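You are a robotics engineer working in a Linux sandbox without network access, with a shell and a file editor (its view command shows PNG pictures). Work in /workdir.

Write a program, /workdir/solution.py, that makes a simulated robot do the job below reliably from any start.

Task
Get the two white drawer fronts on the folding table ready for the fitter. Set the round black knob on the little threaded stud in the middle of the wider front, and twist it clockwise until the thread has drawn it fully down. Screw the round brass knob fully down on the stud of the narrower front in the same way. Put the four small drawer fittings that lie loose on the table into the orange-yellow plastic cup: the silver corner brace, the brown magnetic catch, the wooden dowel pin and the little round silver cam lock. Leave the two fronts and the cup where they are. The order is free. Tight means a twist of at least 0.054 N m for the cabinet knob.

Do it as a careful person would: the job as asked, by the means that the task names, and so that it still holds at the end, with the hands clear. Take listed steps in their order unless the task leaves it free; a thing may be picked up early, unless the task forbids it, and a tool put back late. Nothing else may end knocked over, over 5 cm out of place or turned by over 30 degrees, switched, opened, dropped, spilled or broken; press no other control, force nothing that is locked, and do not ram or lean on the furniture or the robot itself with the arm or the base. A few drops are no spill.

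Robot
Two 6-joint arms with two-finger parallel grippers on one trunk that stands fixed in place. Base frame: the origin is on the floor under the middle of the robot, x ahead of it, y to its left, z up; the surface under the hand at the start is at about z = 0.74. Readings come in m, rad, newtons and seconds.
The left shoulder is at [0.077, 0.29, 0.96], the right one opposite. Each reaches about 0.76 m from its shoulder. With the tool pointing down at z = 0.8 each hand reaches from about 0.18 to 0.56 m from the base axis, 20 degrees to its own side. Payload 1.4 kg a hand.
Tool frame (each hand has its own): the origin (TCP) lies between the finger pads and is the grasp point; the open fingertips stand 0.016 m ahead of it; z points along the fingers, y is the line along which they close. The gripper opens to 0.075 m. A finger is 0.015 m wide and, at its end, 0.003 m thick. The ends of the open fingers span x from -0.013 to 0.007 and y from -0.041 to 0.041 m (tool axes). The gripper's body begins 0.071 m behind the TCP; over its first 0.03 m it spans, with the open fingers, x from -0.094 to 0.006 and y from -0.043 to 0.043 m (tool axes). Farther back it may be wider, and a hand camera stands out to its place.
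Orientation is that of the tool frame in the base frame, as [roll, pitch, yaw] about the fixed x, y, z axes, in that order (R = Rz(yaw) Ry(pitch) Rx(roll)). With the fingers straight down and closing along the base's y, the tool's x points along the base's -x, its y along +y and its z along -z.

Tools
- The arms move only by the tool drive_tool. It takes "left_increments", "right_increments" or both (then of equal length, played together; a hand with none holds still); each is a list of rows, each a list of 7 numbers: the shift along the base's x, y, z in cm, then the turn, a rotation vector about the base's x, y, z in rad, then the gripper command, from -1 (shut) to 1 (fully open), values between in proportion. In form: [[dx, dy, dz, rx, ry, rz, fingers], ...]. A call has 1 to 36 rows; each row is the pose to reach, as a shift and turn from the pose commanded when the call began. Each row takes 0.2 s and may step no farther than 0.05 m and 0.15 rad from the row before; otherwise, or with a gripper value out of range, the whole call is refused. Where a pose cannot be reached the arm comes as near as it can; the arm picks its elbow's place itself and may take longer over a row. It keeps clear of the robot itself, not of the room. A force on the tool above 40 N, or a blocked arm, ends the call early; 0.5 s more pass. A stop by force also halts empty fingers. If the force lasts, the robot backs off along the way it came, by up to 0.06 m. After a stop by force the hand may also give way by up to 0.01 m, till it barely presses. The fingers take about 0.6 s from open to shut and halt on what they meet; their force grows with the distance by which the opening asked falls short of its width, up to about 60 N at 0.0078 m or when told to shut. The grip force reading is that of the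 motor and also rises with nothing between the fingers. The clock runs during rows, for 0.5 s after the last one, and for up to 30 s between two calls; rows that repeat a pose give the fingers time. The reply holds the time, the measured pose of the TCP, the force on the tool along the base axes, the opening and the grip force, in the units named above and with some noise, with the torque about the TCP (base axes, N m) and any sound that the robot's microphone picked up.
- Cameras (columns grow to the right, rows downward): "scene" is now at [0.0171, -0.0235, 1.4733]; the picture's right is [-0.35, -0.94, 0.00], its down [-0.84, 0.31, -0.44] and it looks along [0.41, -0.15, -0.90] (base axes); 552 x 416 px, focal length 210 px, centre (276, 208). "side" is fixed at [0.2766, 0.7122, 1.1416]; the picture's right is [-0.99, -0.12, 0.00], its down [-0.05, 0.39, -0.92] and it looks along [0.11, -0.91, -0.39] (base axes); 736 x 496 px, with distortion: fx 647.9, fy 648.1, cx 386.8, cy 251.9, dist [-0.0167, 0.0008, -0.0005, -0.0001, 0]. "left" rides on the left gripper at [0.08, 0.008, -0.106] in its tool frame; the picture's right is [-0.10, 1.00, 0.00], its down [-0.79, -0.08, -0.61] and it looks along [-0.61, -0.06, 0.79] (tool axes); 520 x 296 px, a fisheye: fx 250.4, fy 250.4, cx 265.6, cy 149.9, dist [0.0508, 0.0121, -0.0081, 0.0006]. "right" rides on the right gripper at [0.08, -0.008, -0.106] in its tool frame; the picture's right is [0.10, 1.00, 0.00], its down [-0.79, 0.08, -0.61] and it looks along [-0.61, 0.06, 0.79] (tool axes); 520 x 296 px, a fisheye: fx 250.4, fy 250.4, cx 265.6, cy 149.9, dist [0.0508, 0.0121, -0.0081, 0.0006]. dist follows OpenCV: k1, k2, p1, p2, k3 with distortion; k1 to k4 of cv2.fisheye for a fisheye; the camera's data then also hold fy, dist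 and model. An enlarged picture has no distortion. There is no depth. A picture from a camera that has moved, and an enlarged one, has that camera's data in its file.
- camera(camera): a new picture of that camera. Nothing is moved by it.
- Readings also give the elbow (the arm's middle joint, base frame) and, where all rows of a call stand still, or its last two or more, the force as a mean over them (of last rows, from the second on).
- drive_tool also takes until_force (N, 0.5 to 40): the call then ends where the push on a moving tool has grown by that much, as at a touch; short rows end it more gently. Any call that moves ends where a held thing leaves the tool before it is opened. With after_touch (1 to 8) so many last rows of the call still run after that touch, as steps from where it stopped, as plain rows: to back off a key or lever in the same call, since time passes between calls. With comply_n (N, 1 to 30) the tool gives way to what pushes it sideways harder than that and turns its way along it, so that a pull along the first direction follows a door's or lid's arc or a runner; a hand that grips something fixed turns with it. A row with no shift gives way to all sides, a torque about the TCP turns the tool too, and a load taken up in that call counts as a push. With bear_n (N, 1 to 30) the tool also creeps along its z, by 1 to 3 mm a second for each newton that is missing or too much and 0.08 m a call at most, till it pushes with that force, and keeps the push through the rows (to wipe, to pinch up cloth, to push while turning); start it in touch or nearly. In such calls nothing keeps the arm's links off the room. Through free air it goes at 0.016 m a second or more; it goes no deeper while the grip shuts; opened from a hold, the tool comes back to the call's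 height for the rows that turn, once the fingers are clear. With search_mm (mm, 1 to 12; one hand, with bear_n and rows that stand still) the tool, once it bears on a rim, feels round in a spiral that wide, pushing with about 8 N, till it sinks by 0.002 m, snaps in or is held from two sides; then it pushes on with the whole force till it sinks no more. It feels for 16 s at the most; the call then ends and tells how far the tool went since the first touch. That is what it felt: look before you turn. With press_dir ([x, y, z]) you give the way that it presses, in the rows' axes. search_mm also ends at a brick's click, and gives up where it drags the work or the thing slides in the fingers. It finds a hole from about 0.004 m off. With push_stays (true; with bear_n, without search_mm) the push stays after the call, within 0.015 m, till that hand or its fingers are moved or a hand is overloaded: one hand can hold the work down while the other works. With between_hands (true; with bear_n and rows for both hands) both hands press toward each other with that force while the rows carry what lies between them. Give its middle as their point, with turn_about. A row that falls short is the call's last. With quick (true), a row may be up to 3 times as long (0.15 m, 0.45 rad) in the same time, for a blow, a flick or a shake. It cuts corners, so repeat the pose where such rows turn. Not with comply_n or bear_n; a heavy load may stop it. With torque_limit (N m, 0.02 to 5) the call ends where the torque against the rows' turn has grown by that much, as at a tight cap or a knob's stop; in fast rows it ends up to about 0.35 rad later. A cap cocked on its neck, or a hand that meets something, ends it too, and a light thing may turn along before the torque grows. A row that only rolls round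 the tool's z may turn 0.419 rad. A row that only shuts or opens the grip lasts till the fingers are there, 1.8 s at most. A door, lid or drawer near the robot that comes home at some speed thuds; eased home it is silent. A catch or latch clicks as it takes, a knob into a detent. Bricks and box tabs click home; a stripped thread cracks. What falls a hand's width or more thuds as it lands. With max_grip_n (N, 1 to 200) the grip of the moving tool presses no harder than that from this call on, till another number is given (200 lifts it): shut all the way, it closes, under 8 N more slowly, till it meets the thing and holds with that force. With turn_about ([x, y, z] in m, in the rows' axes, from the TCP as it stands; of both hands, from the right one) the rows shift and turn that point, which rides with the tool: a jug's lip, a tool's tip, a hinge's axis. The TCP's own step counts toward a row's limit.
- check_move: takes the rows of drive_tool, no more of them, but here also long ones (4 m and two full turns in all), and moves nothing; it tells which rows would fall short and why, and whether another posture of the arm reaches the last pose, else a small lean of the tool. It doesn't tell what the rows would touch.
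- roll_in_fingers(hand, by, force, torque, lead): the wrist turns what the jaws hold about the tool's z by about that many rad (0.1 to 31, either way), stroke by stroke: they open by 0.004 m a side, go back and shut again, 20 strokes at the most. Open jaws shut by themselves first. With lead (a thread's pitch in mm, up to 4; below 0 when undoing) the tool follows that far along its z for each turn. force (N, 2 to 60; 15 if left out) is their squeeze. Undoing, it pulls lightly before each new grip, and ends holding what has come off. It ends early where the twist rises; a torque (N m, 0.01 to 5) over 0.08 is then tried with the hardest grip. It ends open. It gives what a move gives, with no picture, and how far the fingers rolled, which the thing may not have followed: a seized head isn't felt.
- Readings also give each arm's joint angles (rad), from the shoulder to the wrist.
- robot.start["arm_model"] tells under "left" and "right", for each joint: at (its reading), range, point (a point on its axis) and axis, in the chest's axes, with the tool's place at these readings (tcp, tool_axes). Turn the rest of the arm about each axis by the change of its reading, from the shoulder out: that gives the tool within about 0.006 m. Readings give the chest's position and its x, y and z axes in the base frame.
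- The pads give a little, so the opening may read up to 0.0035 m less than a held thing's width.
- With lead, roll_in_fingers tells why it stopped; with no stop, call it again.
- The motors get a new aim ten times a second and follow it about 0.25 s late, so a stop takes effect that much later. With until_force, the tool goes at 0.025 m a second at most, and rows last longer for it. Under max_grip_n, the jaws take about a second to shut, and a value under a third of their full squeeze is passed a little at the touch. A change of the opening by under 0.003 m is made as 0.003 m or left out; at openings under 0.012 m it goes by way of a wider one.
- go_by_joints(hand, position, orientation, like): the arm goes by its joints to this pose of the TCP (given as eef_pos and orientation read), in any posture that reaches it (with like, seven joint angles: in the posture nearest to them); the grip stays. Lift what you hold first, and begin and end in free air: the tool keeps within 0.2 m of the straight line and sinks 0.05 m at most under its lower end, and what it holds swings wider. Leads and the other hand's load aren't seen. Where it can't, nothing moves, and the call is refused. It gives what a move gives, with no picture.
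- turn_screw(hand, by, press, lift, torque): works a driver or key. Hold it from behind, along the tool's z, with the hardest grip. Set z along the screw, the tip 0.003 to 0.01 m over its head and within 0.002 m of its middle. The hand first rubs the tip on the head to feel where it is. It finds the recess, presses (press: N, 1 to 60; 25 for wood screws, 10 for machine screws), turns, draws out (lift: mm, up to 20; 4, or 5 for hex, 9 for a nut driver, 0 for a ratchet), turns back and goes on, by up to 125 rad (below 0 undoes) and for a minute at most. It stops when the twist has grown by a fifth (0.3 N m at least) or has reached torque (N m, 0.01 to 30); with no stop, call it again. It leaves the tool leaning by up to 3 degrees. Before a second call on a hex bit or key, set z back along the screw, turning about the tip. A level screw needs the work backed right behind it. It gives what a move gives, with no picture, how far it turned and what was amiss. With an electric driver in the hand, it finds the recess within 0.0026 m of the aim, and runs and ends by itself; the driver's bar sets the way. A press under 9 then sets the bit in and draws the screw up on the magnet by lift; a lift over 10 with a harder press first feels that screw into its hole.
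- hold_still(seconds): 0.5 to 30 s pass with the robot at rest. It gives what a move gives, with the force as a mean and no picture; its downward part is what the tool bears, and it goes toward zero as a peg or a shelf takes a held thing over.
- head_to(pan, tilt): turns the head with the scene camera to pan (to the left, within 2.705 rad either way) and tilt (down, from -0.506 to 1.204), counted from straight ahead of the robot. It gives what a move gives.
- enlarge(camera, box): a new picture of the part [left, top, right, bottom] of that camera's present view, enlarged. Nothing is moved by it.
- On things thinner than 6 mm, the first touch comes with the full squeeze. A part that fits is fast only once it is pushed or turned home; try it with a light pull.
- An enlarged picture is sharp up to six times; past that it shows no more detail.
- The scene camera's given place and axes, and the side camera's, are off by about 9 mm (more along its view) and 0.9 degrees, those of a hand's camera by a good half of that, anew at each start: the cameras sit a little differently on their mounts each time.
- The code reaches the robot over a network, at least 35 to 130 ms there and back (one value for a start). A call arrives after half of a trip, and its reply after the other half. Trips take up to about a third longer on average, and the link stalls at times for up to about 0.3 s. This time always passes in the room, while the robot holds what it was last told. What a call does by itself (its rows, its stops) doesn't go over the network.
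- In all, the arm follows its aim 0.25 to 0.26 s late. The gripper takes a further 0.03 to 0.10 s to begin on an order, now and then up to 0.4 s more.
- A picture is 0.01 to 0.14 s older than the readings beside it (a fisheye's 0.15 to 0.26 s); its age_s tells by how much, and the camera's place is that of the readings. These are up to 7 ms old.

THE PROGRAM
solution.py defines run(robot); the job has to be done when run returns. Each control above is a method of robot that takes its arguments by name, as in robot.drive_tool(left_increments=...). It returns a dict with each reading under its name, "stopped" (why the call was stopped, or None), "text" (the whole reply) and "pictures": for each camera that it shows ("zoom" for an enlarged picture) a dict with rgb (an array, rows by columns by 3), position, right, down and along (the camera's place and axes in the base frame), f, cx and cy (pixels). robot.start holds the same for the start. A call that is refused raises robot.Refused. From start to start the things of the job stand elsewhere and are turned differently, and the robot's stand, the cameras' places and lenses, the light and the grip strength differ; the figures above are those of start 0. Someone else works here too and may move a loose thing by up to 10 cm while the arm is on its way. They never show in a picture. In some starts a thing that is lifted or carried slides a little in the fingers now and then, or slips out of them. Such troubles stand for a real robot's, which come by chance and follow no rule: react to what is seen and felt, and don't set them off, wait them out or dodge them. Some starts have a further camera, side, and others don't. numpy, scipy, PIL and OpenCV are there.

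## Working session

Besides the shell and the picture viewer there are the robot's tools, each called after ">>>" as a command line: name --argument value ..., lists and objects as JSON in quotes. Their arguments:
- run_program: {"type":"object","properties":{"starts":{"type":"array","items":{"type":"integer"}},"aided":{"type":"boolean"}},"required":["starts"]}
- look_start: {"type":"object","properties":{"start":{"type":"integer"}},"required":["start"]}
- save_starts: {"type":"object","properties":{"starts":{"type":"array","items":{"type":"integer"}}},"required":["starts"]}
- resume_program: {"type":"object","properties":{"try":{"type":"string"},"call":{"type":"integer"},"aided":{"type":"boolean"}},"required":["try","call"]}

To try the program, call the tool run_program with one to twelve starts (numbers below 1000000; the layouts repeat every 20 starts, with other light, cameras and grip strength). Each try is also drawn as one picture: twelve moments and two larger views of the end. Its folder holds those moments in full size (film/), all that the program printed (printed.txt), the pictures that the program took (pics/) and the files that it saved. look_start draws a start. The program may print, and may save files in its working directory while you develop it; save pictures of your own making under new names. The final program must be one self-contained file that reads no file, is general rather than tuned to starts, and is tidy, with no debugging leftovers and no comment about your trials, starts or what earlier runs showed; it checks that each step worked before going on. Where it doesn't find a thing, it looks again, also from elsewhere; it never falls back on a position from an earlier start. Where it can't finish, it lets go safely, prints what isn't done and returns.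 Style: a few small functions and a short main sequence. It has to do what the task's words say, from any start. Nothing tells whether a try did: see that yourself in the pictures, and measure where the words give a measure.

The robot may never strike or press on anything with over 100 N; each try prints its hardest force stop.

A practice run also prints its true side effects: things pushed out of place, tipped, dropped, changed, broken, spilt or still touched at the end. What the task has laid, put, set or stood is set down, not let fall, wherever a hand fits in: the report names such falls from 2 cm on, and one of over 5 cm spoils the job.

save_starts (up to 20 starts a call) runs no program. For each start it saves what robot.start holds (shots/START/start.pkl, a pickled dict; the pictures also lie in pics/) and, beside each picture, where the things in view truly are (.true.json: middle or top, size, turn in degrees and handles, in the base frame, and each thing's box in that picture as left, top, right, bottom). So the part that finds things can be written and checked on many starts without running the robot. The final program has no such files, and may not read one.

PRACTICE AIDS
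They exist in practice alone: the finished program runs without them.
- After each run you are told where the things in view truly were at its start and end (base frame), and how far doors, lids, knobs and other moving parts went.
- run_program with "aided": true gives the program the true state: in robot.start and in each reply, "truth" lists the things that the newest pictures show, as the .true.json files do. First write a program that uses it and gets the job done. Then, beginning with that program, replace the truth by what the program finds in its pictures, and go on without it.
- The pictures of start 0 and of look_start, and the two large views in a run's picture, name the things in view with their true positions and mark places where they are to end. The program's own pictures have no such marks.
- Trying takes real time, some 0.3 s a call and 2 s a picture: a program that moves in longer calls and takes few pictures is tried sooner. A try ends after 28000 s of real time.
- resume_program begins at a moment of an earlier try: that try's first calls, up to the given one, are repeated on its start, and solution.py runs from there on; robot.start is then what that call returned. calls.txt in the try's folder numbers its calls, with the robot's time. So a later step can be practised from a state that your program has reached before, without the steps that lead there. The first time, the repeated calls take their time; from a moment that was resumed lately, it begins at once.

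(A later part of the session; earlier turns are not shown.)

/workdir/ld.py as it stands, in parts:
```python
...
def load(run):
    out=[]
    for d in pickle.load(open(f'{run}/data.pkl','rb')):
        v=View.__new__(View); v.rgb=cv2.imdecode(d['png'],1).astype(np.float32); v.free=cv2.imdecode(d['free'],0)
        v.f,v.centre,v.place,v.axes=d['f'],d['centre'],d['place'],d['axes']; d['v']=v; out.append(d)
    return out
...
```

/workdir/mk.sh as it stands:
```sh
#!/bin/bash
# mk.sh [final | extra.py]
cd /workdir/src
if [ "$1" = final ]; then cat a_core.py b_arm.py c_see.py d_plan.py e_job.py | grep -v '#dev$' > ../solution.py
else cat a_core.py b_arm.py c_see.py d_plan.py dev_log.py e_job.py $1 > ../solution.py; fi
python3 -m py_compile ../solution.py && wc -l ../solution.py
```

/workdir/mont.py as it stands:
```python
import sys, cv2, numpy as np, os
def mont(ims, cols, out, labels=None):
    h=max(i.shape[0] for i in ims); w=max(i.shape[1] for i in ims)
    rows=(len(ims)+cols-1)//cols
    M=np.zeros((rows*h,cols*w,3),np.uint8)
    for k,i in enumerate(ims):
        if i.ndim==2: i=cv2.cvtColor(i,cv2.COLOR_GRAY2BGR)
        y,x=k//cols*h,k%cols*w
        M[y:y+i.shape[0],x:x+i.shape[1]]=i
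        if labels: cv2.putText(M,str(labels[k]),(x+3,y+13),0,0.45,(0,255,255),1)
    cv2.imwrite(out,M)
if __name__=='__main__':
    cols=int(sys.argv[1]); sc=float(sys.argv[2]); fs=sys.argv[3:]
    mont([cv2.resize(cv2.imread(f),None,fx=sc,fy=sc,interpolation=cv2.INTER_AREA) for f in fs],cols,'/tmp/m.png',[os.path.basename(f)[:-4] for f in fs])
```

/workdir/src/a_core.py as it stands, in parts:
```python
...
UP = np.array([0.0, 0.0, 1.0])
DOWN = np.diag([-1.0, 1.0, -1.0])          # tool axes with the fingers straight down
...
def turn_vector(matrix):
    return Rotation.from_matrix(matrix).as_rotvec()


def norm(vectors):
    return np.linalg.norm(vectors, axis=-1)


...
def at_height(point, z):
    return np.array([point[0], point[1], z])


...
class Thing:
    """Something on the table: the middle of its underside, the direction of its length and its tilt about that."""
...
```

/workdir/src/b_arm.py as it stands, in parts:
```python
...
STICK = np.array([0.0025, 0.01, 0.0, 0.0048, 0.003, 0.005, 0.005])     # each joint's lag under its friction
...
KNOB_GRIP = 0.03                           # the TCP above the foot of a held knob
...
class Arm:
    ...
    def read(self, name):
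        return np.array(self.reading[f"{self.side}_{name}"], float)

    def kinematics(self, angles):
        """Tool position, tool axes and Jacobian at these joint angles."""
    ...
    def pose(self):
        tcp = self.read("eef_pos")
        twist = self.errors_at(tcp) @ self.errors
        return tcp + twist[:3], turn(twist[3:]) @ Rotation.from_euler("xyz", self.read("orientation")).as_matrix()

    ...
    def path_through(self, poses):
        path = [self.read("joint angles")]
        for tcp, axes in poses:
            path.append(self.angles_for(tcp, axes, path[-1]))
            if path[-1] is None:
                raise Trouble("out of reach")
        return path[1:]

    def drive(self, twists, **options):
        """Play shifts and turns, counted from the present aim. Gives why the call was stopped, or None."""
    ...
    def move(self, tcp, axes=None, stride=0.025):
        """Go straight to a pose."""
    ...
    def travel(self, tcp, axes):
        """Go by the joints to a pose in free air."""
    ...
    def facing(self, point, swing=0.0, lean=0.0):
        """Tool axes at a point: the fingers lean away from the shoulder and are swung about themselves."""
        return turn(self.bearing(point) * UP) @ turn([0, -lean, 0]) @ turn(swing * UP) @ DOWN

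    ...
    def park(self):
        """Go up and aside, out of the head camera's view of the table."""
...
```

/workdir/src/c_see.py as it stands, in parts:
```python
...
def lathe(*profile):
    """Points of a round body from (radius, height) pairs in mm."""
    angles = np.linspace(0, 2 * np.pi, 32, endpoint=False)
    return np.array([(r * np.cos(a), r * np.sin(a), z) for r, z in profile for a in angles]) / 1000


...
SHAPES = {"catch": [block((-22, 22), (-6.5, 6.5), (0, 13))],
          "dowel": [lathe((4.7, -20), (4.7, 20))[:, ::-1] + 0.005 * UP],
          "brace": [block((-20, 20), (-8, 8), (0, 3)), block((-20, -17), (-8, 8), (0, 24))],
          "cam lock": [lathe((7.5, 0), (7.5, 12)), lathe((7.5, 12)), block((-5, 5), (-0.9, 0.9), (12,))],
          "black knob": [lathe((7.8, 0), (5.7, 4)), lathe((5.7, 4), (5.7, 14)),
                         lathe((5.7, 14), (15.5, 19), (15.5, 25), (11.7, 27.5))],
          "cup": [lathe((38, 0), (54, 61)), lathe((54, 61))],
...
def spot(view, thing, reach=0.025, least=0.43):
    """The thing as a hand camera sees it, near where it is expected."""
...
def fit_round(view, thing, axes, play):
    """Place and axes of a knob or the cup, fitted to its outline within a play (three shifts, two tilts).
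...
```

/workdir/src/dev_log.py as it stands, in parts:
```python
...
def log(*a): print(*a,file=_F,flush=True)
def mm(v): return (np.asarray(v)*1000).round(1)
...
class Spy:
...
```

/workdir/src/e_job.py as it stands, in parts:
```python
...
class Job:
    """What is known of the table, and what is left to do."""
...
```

```bash
cd /workdir && cat > src/dev_settle.py <<'EOF'
def run(robot):
    robot=Spy(robot); job=Job(robot); rng=np.random.default_rng(5)
    arm=job.arms[1]; job.arms[0].park()
    def rec(tag,p,goal): log(tag,mm(arm.pose()[0]-p),'q',mm(arm.read('joint angles')-goal),'fk',mm(arm.kinematics(arm.read('joint angles'))[0]-arm.pose()[0]))
    for dist,ang,sw in ((0.47,0.55,1.2),(0.37,0.4,1.5)):
        p=at_height(arm.foot+dist*np.array([np.cos(ang),-np.sign(arm.foot[1])*np.sin(ang),0]),0.815); A=arm.facing(p,sw)
        arm.travel(p+0.02*UP,A); arm.move(p,A); goal=arm.path_through([(p,A)])[0]
        for _ in range(4): arm.reading=robot.hold_still(seconds=0.5); rec('still',p,goal)
        for _ in range(4): arm.drive([np.zeros(6)]*3); rec('zero ',p,goal)
        rising = np.linalg.pinv(arm.kinematics(goal)[2])[:, 2]
        back = np.where(rising < -0.15, -1, 1) * (3*STICK + 0.006) * (STICK > 0)
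        t0,A0,_=arm.kinematics(goal)
        def tw(s):
            at,now,_=arm.kinematics(goal+s*back); return np.append(at-t0,turn_vector(now@A0.T))
        for _ in range(8): arm.drive([tw(s) for s in (0.6,1,1,0.6,0.3,0.1,0,0)]); rec('open ',p,goal)
        for _ in range(8): arm.drive([tw(s) for s in (0.6,1,1,0.8,0.6,0.45,0.3,0.2,0.12,0.06,0.02,0,0)]); rec('slow ',p,goal)
        for _ in range(6): arm.drive([np.append(s*0.02*UP,[0,0,0]) for s in (0.6,1,1,0.6,0.3,0.1,0,0)]); rec('updn ',p,goal)
        for _ in range(8): arm.drive([np.append(-s*0.0007*UP,[0,0,0]) for s in (0.5,1,1)]); rec('step ',p,goal)
EOF
./mk.sh dev_settle.py
```

```text
1268 ../solution.py
```

>>> run_program --starts '[64]' --aided true

```text
start 64: the program ran to its end; ended at 163 s after 81 calls; force stops 0; side effects: none; picture: runs/015_start64/film.png
truly, at the start (base frame, m): deep drawer front middle [0.46, -0.26, 0.749], turned 90.0 degrees; small drawer front middle [0.45, 0.04, 0.749], turned 90.0 degrees; corner brace middle [0.59, -0.3, 0.746], turned 0.0 degrees; parts cup middle [0.61, -0.11, 0.77], turned 0.0 degrees; magnetic catch middle [0.59, -0.23, 0.746], turned 0.0 degrees; dowel pin middle [0.58, 0.01, 0.745], turned 0.0 degrees; cam lock middle [0.58, 0.08, 0.746], turned 0.0 degrees; cabinet knob middle [0.32, -0.2, 0.754], turned 0.0 degrees; cabinet knob middle [0.32, -0.02, 0.754], turned 0.0 degrees
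truly, at the end (base frame, m): deep drawer front middle [0.46, -0.26, 0.749], turned 90.0 degrees; small drawer front middle [0.45, 0.04, 0.749], turned 90.0 degrees; corner brace middle [0.59, -0.3, 0.746], turned 0.0 degrees; parts cup middle [0.61, -0.11, 0.77], turned 0.0 degrees; magnetic catch middle [0.59, -0.23, 0.746], turned 0.0 degrees; dowel pin middle [0.58, 0.01, 0.745], turned 0.0 degrees; cam lock middle [0.58, 0.08, 0.746], turned 0.0 degrees; cabinet knob middle [0.32, -0.2, 0.754], turned 0.0 degrees; cabinet knob middle [0.32, -0.02, 0.754], turned 0.0 degrees; marker middle [0.791, 0.011, 0.746], turned -35.0 degrees
```

```bash
cd /workdir && cat runs/015_start64/dev.txt | cut -c1-200
```

```text
still [-1.1  0.8  1.2] q [ 2.6 -3.9  0.   2.7 -0.3  2.1 -1.3] fk [ 0.6 -0.1  0. ]
still [-1.2  0.8  1.2] q [ 2.6 -3.9  0.   2.7 -0.3  2.1 -1.3] fk [ 0.7 -0.1  0. ]
still [-1.2  0.8  1.1] q [ 2.6 -3.9  0.   2.7 -0.3  2.1 -1.3] fk [ 0.7 -0.1  0.1]
still [-1.3  0.8  1.1] q [ 2.6 -3.9  0.   2.7 -0.3  2.1 -1.3] fk [ 0.8 -0.1  0.1]
zero  [-1.3  0.9  1. ] q [ 2.6 -3.9  0.   2.7 -0.3  2.1 -1.3] fk [ 0.8 -0.2  0.2]
zero  [-1.3  0.9  0.9] q [ 2.6 -3.9  0.   2.7 -0.3  2.1 -1.3] fk [ 0.8 -0.2  0.3]
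zero  [-1.4  0.9  0.9] q [ 2.6 -3.9  0.   3.7 -0.3  2.1  0.7] fk [ 0.6 -0.4  0.1]
zero  [-1.3  0.9  0.8] q [ 2.6 -3.9  0.   3.7 -0.3  2.1  0.7] fk [ 0.5 -0.4  0.2]
open  [-0.9  3.   2.5] q [ 11.6   2.1   0.  -10.3   6.7  14.1   5.7] fk [ 0.   0.3 -0.4]
open  [-2.   3.1 -0.4] q [ 9.6  3.1  0.  -3.3 -0.3  9.1  7.7] fk [ 0.7 -0.2  0.1]
open  [-2.   2.2 -0.7] q [ 7.6  3.1  0.  -1.3 -0.3  9.1  1.7] fk [ 0.9 -0.4 -0. ]
open  [-0.6  2.4  1.4] q [ 7.6  2.1  0.  -8.3  4.7 12.1  3.7] fk [ 0.5 -0.4  0.1]
open  [-1.8  1.7  0.2] q [ 7.6  2.1  0.  -1.3  1.7 12.1  5.7] fk [ 0.6 -0.5 -0.3]
open  [-1.1  3.2  1.4] q [ 9.6  3.1  0.  -8.3  4.7 10.1  5.7] fk [ 0.1 -0.3 -0.4]
open  [-3.2  1.9 -2.7] q [ 9.6  2.1  0.   8.7 -7.3 10.1  5.7] fk [ 0.7 -0.1  0.1]
open  [-1.   3.1  1.8] q [ 9.6  2.1  0.  -8.3  2.7 10.1  3.7] fk [ 0.6  0.2 -0.4]
slow  [-1.4  2.6  0.8] q [  9.6   7.1   0.  -11.3   8.7  14.1   8.7] fk [ 0.2 -0.6 -0.6]
slow  [-2.1  2.5  1. ] q [ 7.6 -1.9  0.   0.7  1.7  5.1  7.7] fk [ 0.1 -0.4 -0.1]
slow  [-1.3  2.3  0.5] q [ 9.6  2.1  0.  -1.3  1.7 12.1  5.7] fk [-0.4 -0.3 -0.6]
slow  [-2.2  3.1  0.1] q [11.6  5.1  0.  -8.3  4.7 12.1 10.7] fk [0.5 0.1 0.1]
slow  [-1.5  3.2 -0.7] q [11.6  7.1  0.  -8.3  2.7 12.1  8.7] fk [ 0.   0.2 -0. ]
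slow  [-1.5  2.9  0.5] q [  9.6  12.1   0.  -22.3  16.7  12.1   7.7] fk [ 0.5 -0.3 -0. ]
slow  [-1.   3.9  2. ] q [ 11.6   3.1   0.  -11.3   6.7  10.1   8.7] fk [-0.3  0.  -0.3]
slow  [-1.2  3.3  0. ] q [ 9.6  2.1  0.  -3.3 -0.3  9.1  1.7] fk [ 0.2 -0.3  0.2]
updn  [-1.9  2.2  0.2] q [ 7.6  2.1  0.  -3.3  4.7  9.1  0.7] fk [ 0.5 -0.7  0.1]
updn  [-1.   2.4  0.4] q [ 7.6  3.1  0.  -4.3  2.7  9.1  0.7] fk [ 0.1 -0.5 -0.4]
updn  [-1.7  1.8 -1.2] q [ 7.6  3.1  0.   0.7 -0.3  9.1  0.7] fk [ 0.2 -0.3  0. ]
updn  [-1.5  1.5  1.4] q [ 6.6  2.1  0.  -8.3  9.7  9.1 -1.3] fk [ 0.6 -0.2  0.1]
updn  [0.  2.7 2.4] q [  7.6   3.1   0.  -13.3   8.7   9.1  -1.3] fk [ 0.1 -0.1 -0.2]
updn  [-1.   1.4 -0.7] q [ 6.6  3.1  0.  -3.3  1.7  9.1 -1.3] fk [0.4 0.1 0.5]
step  [-1.   1.3 -0.8] q [ 6.6  3.1  0.  -1.3  1.7  9.1 -1.3] fk [-0.1 -0.2  0.1]
step  [-1.3  1.5 -0.9] q [ 7.6  3.1  0.  -1.3  1.7  9.1 -1.3] fk [-0.   0.   0.2]
step  [-1.   1.4 -1.1] q [ 6.6  3.1  0.  -1.3 -0.3  9.1 -1.3] fk [0.3 0.  0.4]
step  [-1.1  1.9 -1.6] q [ 7.6  5.1  0.  -1.3 -2.3  9.1 -1.3] fk [ 0.3  0.  -0.1]
step  [-1.6  1.7 -3.9] q [ 7.6  5.1  0.   5.7 -9.3  9.1 -1.3] fk [0.5 0.  0.5]
step  [-2.5  1.2 -5.2] q [  7.6   5.1   0.   10.7 -12.3   9.1  -1.3] fk [0.8 0.1 0.6]
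step  [-2.3  1.4 -5.4] q [  7.6   7.1   0.   10.7 -14.3   9.1  -1.3] fk [ 0.8 -0.  -0.1]
step  [-2.   1.7 -5.6] q [  7.6   7.1   0.   12.7 -16.3   9.1  -1.3] fk [ 0.4 -0.4 -0.4]
still [2.  0.9 1.5] q [ -0.3   5.8   0.  -13.9   7.5   2.1  -1.3] fk [ 0.4 -0.1 -0.5]
still [1.9 0.9 1.4] q [ -0.3   5.8   0.  -13.9   7.5   2.1  -1.3] fk [ 0.5 -0.1 -0.4]
still [1.9 0.8 1.4] q [ -0.3   5.8   0.  -13.9   7.5   2.1  -1.3] fk [ 0.5  0.  -0.4]
still [1.8 0.8 1.3] q [ -0.3   5.8   0.  -13.9   7.5   2.1  -1.3] fk [ 0.6  0.  -0.3]
zero  [1.8 0.8 1.3] q [ -0.3   5.8   0.  -13.9   7.5   2.1  -1.3] fk [ 0.6  0.  -0.3]
zero  [1.8 0.7 1.2] q [ -0.3   5.8   0.  -13.9   7.5   2.1  -1.3] fk [ 0.6  0.1 -0.2]
zero  [1.7 0.7 1.2] q [ -0.3   5.8   0.  -13.9   7.5   2.1  -1.3] fk [ 0.7  0.1 -0.2]
zero  [1.5 0.9 1.2] q [  0.7   5.8   0.  -13.9   7.5   2.1  -1.3] fk [ 0.8  0.3 -0.2]
open  [1.6 0.  0.8] q [ 4.7  2.8  0.  -4.9 -1.5 17.1  1.7] fk [ 0.6 -0.   0. ]
open  [2.6 1.  2.2] q [ 4.7 -1.2  0.  -4.9 -2.5 16.1  1.7] fk [ 0.2 -0.5 -0. ]
open  [2.6 1.2 1.8] q [ 4.7  0.8  0.  -6.9 -1.5 14.1  0.7] fk [ 0.3 -0.3 -0. ]
open  [2.5 0.6 0.9] q [ 2.7  2.8  0.  -6.9 -1.5 14.1 -1.3] fk [ 0.5 -0.5  0.2]
open  [1.8 0.2 1.9] q [ 4.7 -2.2  0.  -1.9 -2.5 14.1  0.7] fk [ 0.   0.1 -0.1]
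open  [ 1.  -0.1  1.5] q [ 4.7 -1.2  0.  -1.9  0.5 14.1 -3.3] fk [ 0.3  0.1 -0. ]
open  [2.7 0.5 2.5] q [ 4.7 -1.2  0.  -4.9 -2.5 17.1  1.7] fk [ 0.2 -0.1 -0.3]
open  [3.  0.8 2.9] q [  4.7   2.8   0.  -13.9   5.5  16.1   0.7] fk [ 0.5  0.1 -0.2]
slow  [ 0.8 -0.6 -0.1] q [ 2.7  2.8  0.  -1.9 -1.5 14.1 -3.3] fk [ 0.7 -0.2  0.1]
slow  [ 2.8 -0.1  1. ] q [ 2.7  4.8  0.  -8.9  2.5 16.1 -1.3] fk [-0.1 -0.3 -0.1]
slow  [2.4 0.2 2.6] q [ 2.7 -1.2  0.  -8.9  2.5 16.1  1.7] fk [ 0.9 -0.2  0.4]
slow  [ 1.6 -0.2  1.6] q [ 2.7  0.8  0.  -4.9  2.5 14.1 -3.3] fk [ 0.2 -0.3 -0.2]
slow  [2.  0.  1.2] q [ 2.7 -1.2  0.  -1.9 -6.5 16.1  1.7] fk [ 1.  -0.2  0.3]
slow  [ 2.  -0.3  1.3] q [ 2.7  0.8  0.  -4.9  0.5 14.1 -1.3] fk [ 0.2 -0.   0.1]
slow  [ 2.1 -0.8  0.8] q [ 0.7  2.8  0.  -4.9  0.5 14.1 -1.3] fk [ 0.1 -0.4 -0.1]
slow  [2.3 0.1 3. ] q [ 2.7 -1.2  0.  -8.9  4.5 14.1  0.7] fk [ 0.5 -0.1 -0. ]
updn  [2.1 0.2 2.8] q [ 2.7  0.8  0.  -9.9  7.5 14.1  0.7] fk [ 0.1 -0.5 -0.3]
updn  [ 1.8 -0.2  2.4] q [ 2.7 -1.2  0.  -6.9  4.5 14.1  0.7] fk [ 0.3 -0.1  0.1]
updn  [2.6 0.4 2. ] q [  2.7   2.8   0.  -11.9   5.5  14.1   0.7] fk [ 0.4 -0.2  0.2]
updn  [2.  0.1 1.1] q [ 2.7  2.8  0.  -6.9  2.5 14.1  0.7] fk [ 0.1 -0.5  0. ]
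updn  [ 1.6 -0.3  2.1] q [ 0.7 -1.2  0.  -6.9  4.5 14.1  0.7] fk [ 0.8 -0.7  0.4]
updn  [2.6 0.  2.4] q [ 0.7  0.8  0.  -9.9  4.5 14.1  0.7] fk [ 0.5 -0.6  0.1]
step  [ 1.6 -0.6  1. ] q [ 0.7  0.8  0.  -4.9  0.5 14.1  0.7] fk [ 0.8 -0.4  0.4]
step  [ 1.1 -0.5  0.2] q [ 0.7  4.8  0.  -4.9  0.5 14.1  0.7] fk [ 0.8 -0.8 -0.2]
step  [ 1.1 -0.5  0.1] q [ 0.7  4.8  0.  -4.9  0.5 12.1  0.7] fk [ 0.6 -0.5 -0.2]
step  [ 1.4 -1.2 -1.4] q [ 0.7  7.8  0.  -4.9 -1.5 12.1  0.7] fk [0.4 0.2 0.2]
step  [ 1.8 -0.6 -1.7] q [ 0.7  9.8  0.  -4.9 -4.5 12.1  0.7] fk [ 0.3 -0.2 -0.2]
step  [ 1.7 -0.2 -2.2] q [ 2.7  9.8  0.  -1.9 -8.5 12.1  0.7] fk [ 0.  -0.  -0.3]
step  [ 2.1 -0.2 -3.1] q [  2.7  10.8   0.   -1.9 -13.5  12.1   0.7] fk [0.5 0.5 0.2]
step  [ 2.  -0.3 -3.2] q [  2.7  10.8   0.   -1.9 -13.5  12.1   0.7] fk [0.6 0.6 0.3]
```

```bash
cd /workdir; cat > t_a.py <<'EOF'
from ld import *
import ld
S=[]; ld.log=lambda *a: S.append(a)
OLD=[lathe((8, 0), (6, 5)), lathe((11.7, 16.5), (15.5, 18.8), (15.5, 25), (11.7, 27.5))]; NEW=SHAPES['black knob']
R={}
for run in sorted(glob.glob('runs/012_*/data.pkl'))[:6]:
    run=run[:-9]
    for d in load(run):
        if d['tag'] not in ('stud','black knob','brass knob'): continue
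        v=d['v']; tcp,axes=d['meta']['pose']
        near=[t for t in d['truth'] if norm(np.array(t['centre'][:2])-tcp[:2])<0.035]
        tr=[t for t in near if 'knob' in t['name']]; fr=[t for t in near if 'front' in t['name']]
        if not tr: continue
        name=d['tag'] if d['tag']!='stud' else 'brass knob' if 'small' in fr[0]['name'] else 'black knob'
        out=[]
        for shape in (OLD,NEW):
            SHAPES[name]=shape; S.clear()
            try:
                if d['tag']=='stud':
                    k=spot(v, Thing(name, tcp + axes @ [0, 0, KNOB_GRIP]), 0.007, 0.3); foot,ka=fit_round(v,k, axes @ DOWN, (0.004, 0.002, 0.004, 0.015, 0.1))
                else:
                    k=spot(v,Thing(name,at_height(tcp,tr[0]['foot_top_z'][0])),0.012,0.3); foot,ka=fit_round(v,k,np.eye(3), (0.005, 0.005, 0.004, 0.008, 0.008))
                out.append((foot,S[0][2],S[1][-1]))
            except Trouble as e: print(run,name,e)
        if len(out)==2:
            R.setdefault((name,'held' if d['tag']=='stud' else 'on stud' if fr else 'table'),[]).append([*mm((out[1][0]-out[0][0])@axes*[1,1,-1]),out[0][1],out[1][1],out[0][2],out[1][2],mm(out[0][0][2]-tr[0]['foot_top_z'][0]),mm(out[1][0][2]-tr[0]['foot_top_z'][0])])
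for k,r in R.items(): print(k,len(r),'\n  mean',np.mean(r,0),'\n  sd  ',np.std(r,0),'\n  min ',np.min(r,0))
EOF
time python3 t_a.py
```

```text
('black knob', 'table') 12 
  mean [ 0.4   -0.008  0.35   0.835  0.841  0.95   0.953 -1.458 -1.058] 
  sd   [0.058 0.028 0.065 0.074 0.072 0.024 0.024 0.71  0.719] 
  min  [ 0.3  -0.1   0.3   0.64  0.66  0.9   0.91 -3.   -2.6 ]
('black knob', 'held') 6 
  mean [ 0.517 -0.067  0.5    0.537  0.533  1.     1.    -0.083  0.4  ] 
  sd   [0.037 0.047 0.    0.007 0.014 0.    0.    0.687 0.707] 
  min  [ 0.5  -0.1   0.5   0.53  0.51  1.    1.   -0.9  -0.5 ]
('black knob', 'on stud') 37 
  mean [ 0.408 -0.043  0.311  0.889  0.888  0.997  0.997  0.465  0.797] 
  sd   [0.036 0.05  0.031 0.015 0.017 0.006 0.006 0.645 0.644] 
  min  [ 0.3  -0.1   0.3   0.85  0.83  0.98  0.98 -1.1  -0.8 ]
('brass knob', 'table') 14 
  mean [0.293 0.021 0.229 0.834 0.836 0.898 0.884 0.729 0.943] 
  sd   [0.07  0.094 0.045 0.027 0.028 0.051 0.057 1.    0.997] 
  min  [ 0.1  -0.1   0.2   0.79  0.79  0.81  0.78 -1.2  -1.  ]
('brass knob', 'held') 7 
  mean [0.514 0.029 0.486 0.536 0.523 0.997 0.999 0.2   0.671] 
  sd   [0.035 0.045 0.064 0.022 0.023 0.007 0.003 0.752 0.765] 
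  min  [ 0.5   0.    0.4   0.49  0.47  0.98  0.99 -1.1  -0.7 ]
('brass knob', 'on stud') 26 
  mean [0.373 0.035 0.281 0.845 0.843 0.957 0.952 0.088 0.381] 
  sd   [0.059 0.083 0.068 0.043 0.047 0.021 0.026 0.617 0.629] 
  min  [ 0.3  -0.2   0.1   0.72  0.7   0.9   0.9  -1.1  -0.8 ]
real	0m18.522s
user	0m17.964s
sys	0m0.615s
```

```bash
cd /workdir && python3 - <<'EOF'
p='src/c_see.py'; s=open(p).read()
s=s.replace('''[lathe((7.8, 0), (5.7, 4)), lathe((5.7, 4), (5.7, 14)),
                         lathe((5.7, 14), (15.5, 19), (15.5, 25), (11.7, 27.5))],''','''[lathe((8, 0), (6, 5)), lathe((5.7, 5), (5.7, 14)),
                         lathe((5.7, 14), (11.7, 16.5), (15.5, 18.8), (15.5, 25), (11.7, 27.5))],''')
open(p,'w').write(s)
EOF
python3 t_a.py
```

```text
('black knob', 'table') 12 
  mean [ 0.     0.     0.     0.835  0.835  0.95   0.95  -1.458 -1.458] 
  sd   [0.    0.    0.    0.074 0.074 0.024 0.024 0.71  0.71 ] 
  min  [ 0.    0.   -0.    0.64  0.64  0.9   0.9  -3.   -3.  ]
('black knob', 'held') 6 
  mean [ 0.     0.     0.     0.537  0.537  1.     1.    -0.083 -0.083] 
  sd   [0.    0.    0.    0.007 0.007 0.    0.    0.687 0.687] 
  min  [ 0.    0.   -0.    0.53  0.53  1.    1.   -0.9  -0.9 ]
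('black knob', 'on stud') 37 
  mean [0.    0.    0.    0.889 0.889 0.997 0.997 0.465 0.465] 
  sd   [0.    0.    0.    0.015 0.015 0.006 0.006 0.645 0.645] 
  min  [ 0.    0.   -0.    0.85  0.85  0.98  0.98 -1.1  -1.1 ]
('brass knob', 'table') 14 
  mean [0.    0.    0.    0.834 0.834 0.898 0.898 0.729 0.729] 
  sd   [0.    0.    0.    0.027 0.027 0.051 0.051 1.    1.   ] 
  min  [ 0.    0.   -0.    0.79  0.79  0.81  0.81 -1.2  -1.2 ]
('brass knob', 'held') 7 
  mean [0.    0.    0.    0.536 0.536 0.997 0.997 0.2   0.2  ] 
  sd   [0.    0.    0.    0.022 0.022 0.007 0.007 0.752 0.752] 
  min  [ 0.    0.   -0.    0.49  0.49  0.98  0.98 -1.1  -1.1 ]
('brass knob', 'on stud') 26 
  mean [0.    0.    0.    0.845 0.845 0.957 0.957 0.088 0.088] 
  sd   [0.    0.    0.    0.043 0.043 0.021 0.021 0.617 0.617] 
  min  [ 0.    0.   -0.    0.72  0.72  0.9   0.9  -1.1  -1.1 ]
```

```bash
cd /workdir && for f in runs/01[123]_start*/dev.txt; do awk -v f=$f '/^==/{n=$2} /gripped/{for(i=1;i<=NF;i++) if($i=="w") print n, $(i+1)}' $f; done | sort | awk '{a[$1]=a[$1]" "$2*1000} END{for(k in a) print k, a[k]}' | python3 -c "
import sys,collections
for l in sys.stdin:
    w=l.split(); print(w[0], sorted(collections.Counter(round(float(x)) for x in w[1:]).items()))"; grep -h "^DROP\|TROUBLE" runs/013_*/dev.txt | cut -c1-210 | sed "s/'size.*'tilt'/tilt/" | head -60; cat t_plan.py
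```

```text
0.0301 [(0, 1)]
0.0156 [(0, 3)]
0.0138 [(0, 2)]
0.0157 [(0, 1)]
0.0139 [(0, 2)]
dowel [(0, 1), (8, 25), (15, 1)]
0.0304 [(0, 2)]
catch [(15, 22), (16, 1), (20, 1)]
0.0306 [(0, 4)]
0.0307 [(0, 2)]
0.0308 [(0, 6)]
0.0141 [(0, 1)]
brace [(15, 6), (16, 18)]
0.0309 [(0, 1)]
0.0151 [(0, 1)]
0.0152 [(0, 2)]
0.0153 [(0, 3)]
black [(30, 8), (31, 62)]
0.0154 [(0, 3)]
cam [(0, 1), (14, 25)]
brass [(30, 8), (31, 57)]
0.0155 [(0, 1)]
0.014 [(0, 2)]
DROP cam lock 0.043 {'name': 'cam lock', 'centre': [0.5, 0.176, 0.746], tilt: 180, 'foot_top_z': [0.74, 0.752]}
DROP brass knob 0.078 {'name': 'cabinet knob', 'centre': [0.264, 0.057, 0.757], tilt: 102, 'foot_top_z': [0.735, 0.779]}
DROP catch 0.043 {'name': 'magnetic catch', 'centre': [0.539, -0.131, 0.746], tilt: 0, 'foot_top_z': [0.74, 0.753]}
DROP brace 0.04 {'name': 'corner brace', 'centre': [0.536, -0.211, 0.748], tilt: 90, 'foot_top_z': [0.74, 0.756]}
DROP black knob 0.08 {'name': 'cabinet knob', 'centre': [0.264, 0.057, 0.757], tilt: 102, 'foot_top_z': [0.735, 0.779]}
TROUBLE cam lock the cam lock is not where it was
TROUBLE brass knob stopped in row 6 (left hand): the held thing left the tool; the commanded pose is now the measured one
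DROP catch 0.078 None
DROP brace 0.064 None
TROUBLE black knob stopped in row 5 (right hand): the held thing left the tool; the commanded pose is now the measured one
DROP cam lock 0.065 {'name': 'cam lock', 'centre': [0.582, 0.182, 0.746], tilt: 0, 'foot_top_z': [0.74, 0.752]}
DROP brass knob 0.076 {'name': 'cabinet knob', 'centre': [0.368, 0.099, 0.755], tilt: 180, 'foot_top_z': [0.74, 0.769]}
TROUBLE catch the catch is not where it was
DROP brace 0.094 {'name': 'corner brace', 'centre': [0.593, -0.201, 0.746], tilt: 0, 'foot_top_z': [0.74, 0.752]}
TROUBLE brace out of reach
DROP black knob 0.04 {'name': 'cabinet knob', 'centre': [0.337, -0.095, 0.753], tilt: 68, 'foot_top_z': [0.73, 0.776]}
DROP cam lock 0.09 {'name': 'cam lock', 'centre': [0.473, 0.093, 0.746], tilt: 0, 'foot_top_z': [0.74, 0.752]}
DROP brass knob 0.048 {'name': 'cabinet knob', 'centre': [0.228, -0.027, 0.753], tilt: 68, 'foot_top_z': [0.727, 0.779]}
DROP catch 0.081 {'name': 'magnetic catch', 'centre': [0.493, -0.227, 0.746], tilt: 0, 'foot_top_z': [0.74, 0.753]}
DROP brace 0.095 {'name': 'corner brace', 'centre': [0.499, -0.298, 0.746], tilt: 0, 'foot_top_z': [0.74, 0.752]}
DROP black knob 0.1 {'name': 'cabinet knob', 'centre': [0.227, -0.246, 0.753], tilt: 68, 'foot_top_z': [0.726, 0.779]}
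DROP cam lock 0.055 {'name': 'cam lock', 'centre': [0.575, 0.135, 0.746], tilt: 0, 'foot_top_z': [0.74, 0.752]}
TROUBLE cam lock out of reach
DROP brass knob 0.062 None
DROP catch 0.085 None
DROP brace 0.058 None
TROUBLE black knob stopped in row 6 (right hand): the held thing left the tool; the commanded pose is now the measured one
DROP cam lock 0.076 {'name': 'cam lock', 'centre': [0.501, 0.198, 0.746], tilt: 180, 'foot_top_z': [0.74, 0.752]}
DROP brass knob 0.074 {'name': 'cabinet knob', 'centre': [0.261, 0.082, 0.753], tilt: 68, 'foot_top_z': [0.73, 0.776]}
DROP catch 0.072 {'name': 'magnetic catch', 'centre': [0.547, -0.131, 0.746], tilt: 0, 'foot_top_z': [0.74, 0.753]}
DROP brace 0.088 {'name': 'corner brace', 'centre': [0.553, -0.209, 0.746], tilt: 0, 'foot_top_z': [0.74, 0.752]}
TROUBLE brace out of reach
DROP black knob 0.064 {'name': 'cabinet knob', 'centre': [0.295, -0.087, 0.753], tilt: 68, 'foot_top_z': [0.729, 0.777]}
DROP cam lock 0.063 {'name': 'cam lock', 'centre': [0.54, 0.182, 0.748], tilt: 90, 'foot_top_z': [0.74, 0.755]}
DROP brass knob 0.085 {'name': 'cabinet knob', 'centre': [0.276, 0.056, 0.753], tilt: 68, 'foot_top_z': [0.731, 0.774]}
DROP catch 0.04 {'name': 'magnetic catch', 'centre': [0.539, -0.142, 0.746], tilt: 0, 'foot_top_z': [0.74, 0.753]}
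DROP brace 0.074 {'name': 'corner brace', 'centre': [0.551, -0.211, 0.748], tilt: 90, 'foot_top_z': [0.74, 0.756]}
TROUBLE brace out of reach
DROP black knob 0.075 {'name': 'cabinet knob', 'centre': [0.294, 0.036, 0.753], tilt: 68, 'foot_top_z': [0.727, 0.778]}
DROP cam lock 0.099 {'name': 'cam lock', 'centre': [0.485, 0.086, 0.746], tilt: 0, 'foot_top_z': [0.74, 0.752]}
DROP brass knob 0.079 {'name': 'cabinet knob', 'centre': [0.27, -0.02, 0.754], tilt: 0, 'foot_top_z': [0.74, 0.769]}
DROP catch 0.097 {'name': 'magnetic catch', 'centre': [0.541, -0.23, 0.746], tilt: 0, 'foot_top_z': [0.74, 0.753]}
TROUBLE brace the brace is not where it was
DROP black knob 0.042 None
from ld import *
import time,types,sys
r=types.SimpleNamespace(start=pickle.load(open('shots/0/start.pkl','rb'))); arms=[Arm(r,'left'),Arm(r,'right')]
def show(W,n):
    t=time.time(); oth=[x for k,x in W.items() if k!=n]+[STAND]
    try:
        g=plan_grasp(arms,W[n],W['cup' if n in FITTINGS else FRONT_OF[n]].place,W); c=clearance(g.tcp+hand_points(g.opening)@g.axes.T,oth)
        s=f"{n:10} {g.arm.side:5} lean {np.degrees(np.arccos(-g.axes[2,2])):.0f} y {g.axes[:,1].round(2)} open {g.opening*1000:.0f} clr {c*1000:.0f}"
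        if n in FITTINGS:
            g.corners=(W[n].to_world(np.array(list(product((-.5,.5),(-.5,.5),(0,1))))*W[n].size)-g.tcp)@g.axes
            p=plan_release(g,W['cup'],[W['wide front'],W['narrow front']]); pts=p.tcp+np.vstack([g.corners,hand_points(g.width+.01)])@p.axes.T
            c2=clearance(pts,[W['cup'],W['wide front'],W['narrow front']]); c=min(c,c2)
            s+=f" | lean {np.degrees(np.arccos(-p.axes[2,2])):.0f} low {(pts[:8,2].min()-TABLE)*1000:.0f} clr {c2*1000:.0f}"
        else: s+=f" swings {swing_range(g.arm,at_height(W[FRONT_OF[n]].place,FACE))}"
    except Trouble as e: s=f'{n} {e}'; c=-1
    return c,s+f' {time.time()-t:.1f}s'
def corners(t):
    if t.name=='cup': return t.place+lathe((54,5))
    return t.to_world(np.array(list(product(np.linspace(-.5,.5,12),np.linspace(-.5,.5,8),(.3,))))*t.size)
if __name__=='__main__':
  for st in (0,11,16):
    W=world(f'start{st}'); print(st)
    for n in (*FITTINGS,*FRONT_OF): print(show(W,n)[1])
  rng=np.random.default_rng(1); N=bad=0
  while N<150:
    st=rng.integers(20); W=world(f'start{st}'); m=rng.choice(list(W)); a=rng.uniform(0,7); W[m].place=W[m].place+rng.uniform(.05,.1)*np.array([np.cos(a),np.sin(a),0])
    if any(o is not W[m] and (o.overlaps(W[m]) or W[m].overlaps(o) or o.distance(corners(W[m])).min()<.01 or W[m].distance(corners(o)).min()<.01) for o in W.values()) or corners(W[m])[:,0].min()<.19: continue
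    N+=1
    todo=[m] if m in (*FITTINGS,*FRONT_OF) else ['brace','cam lock'] if m=='cup' else [k for k in FRONT_OF if FRONT_OF[k]==m]
    res=[show(W,n) for n in todo]; c,s=min(res)
    if c<0.004: bad+=c<0; print(st,m,mm(W[m].place)[:2],s)
  print(bad,N)
```

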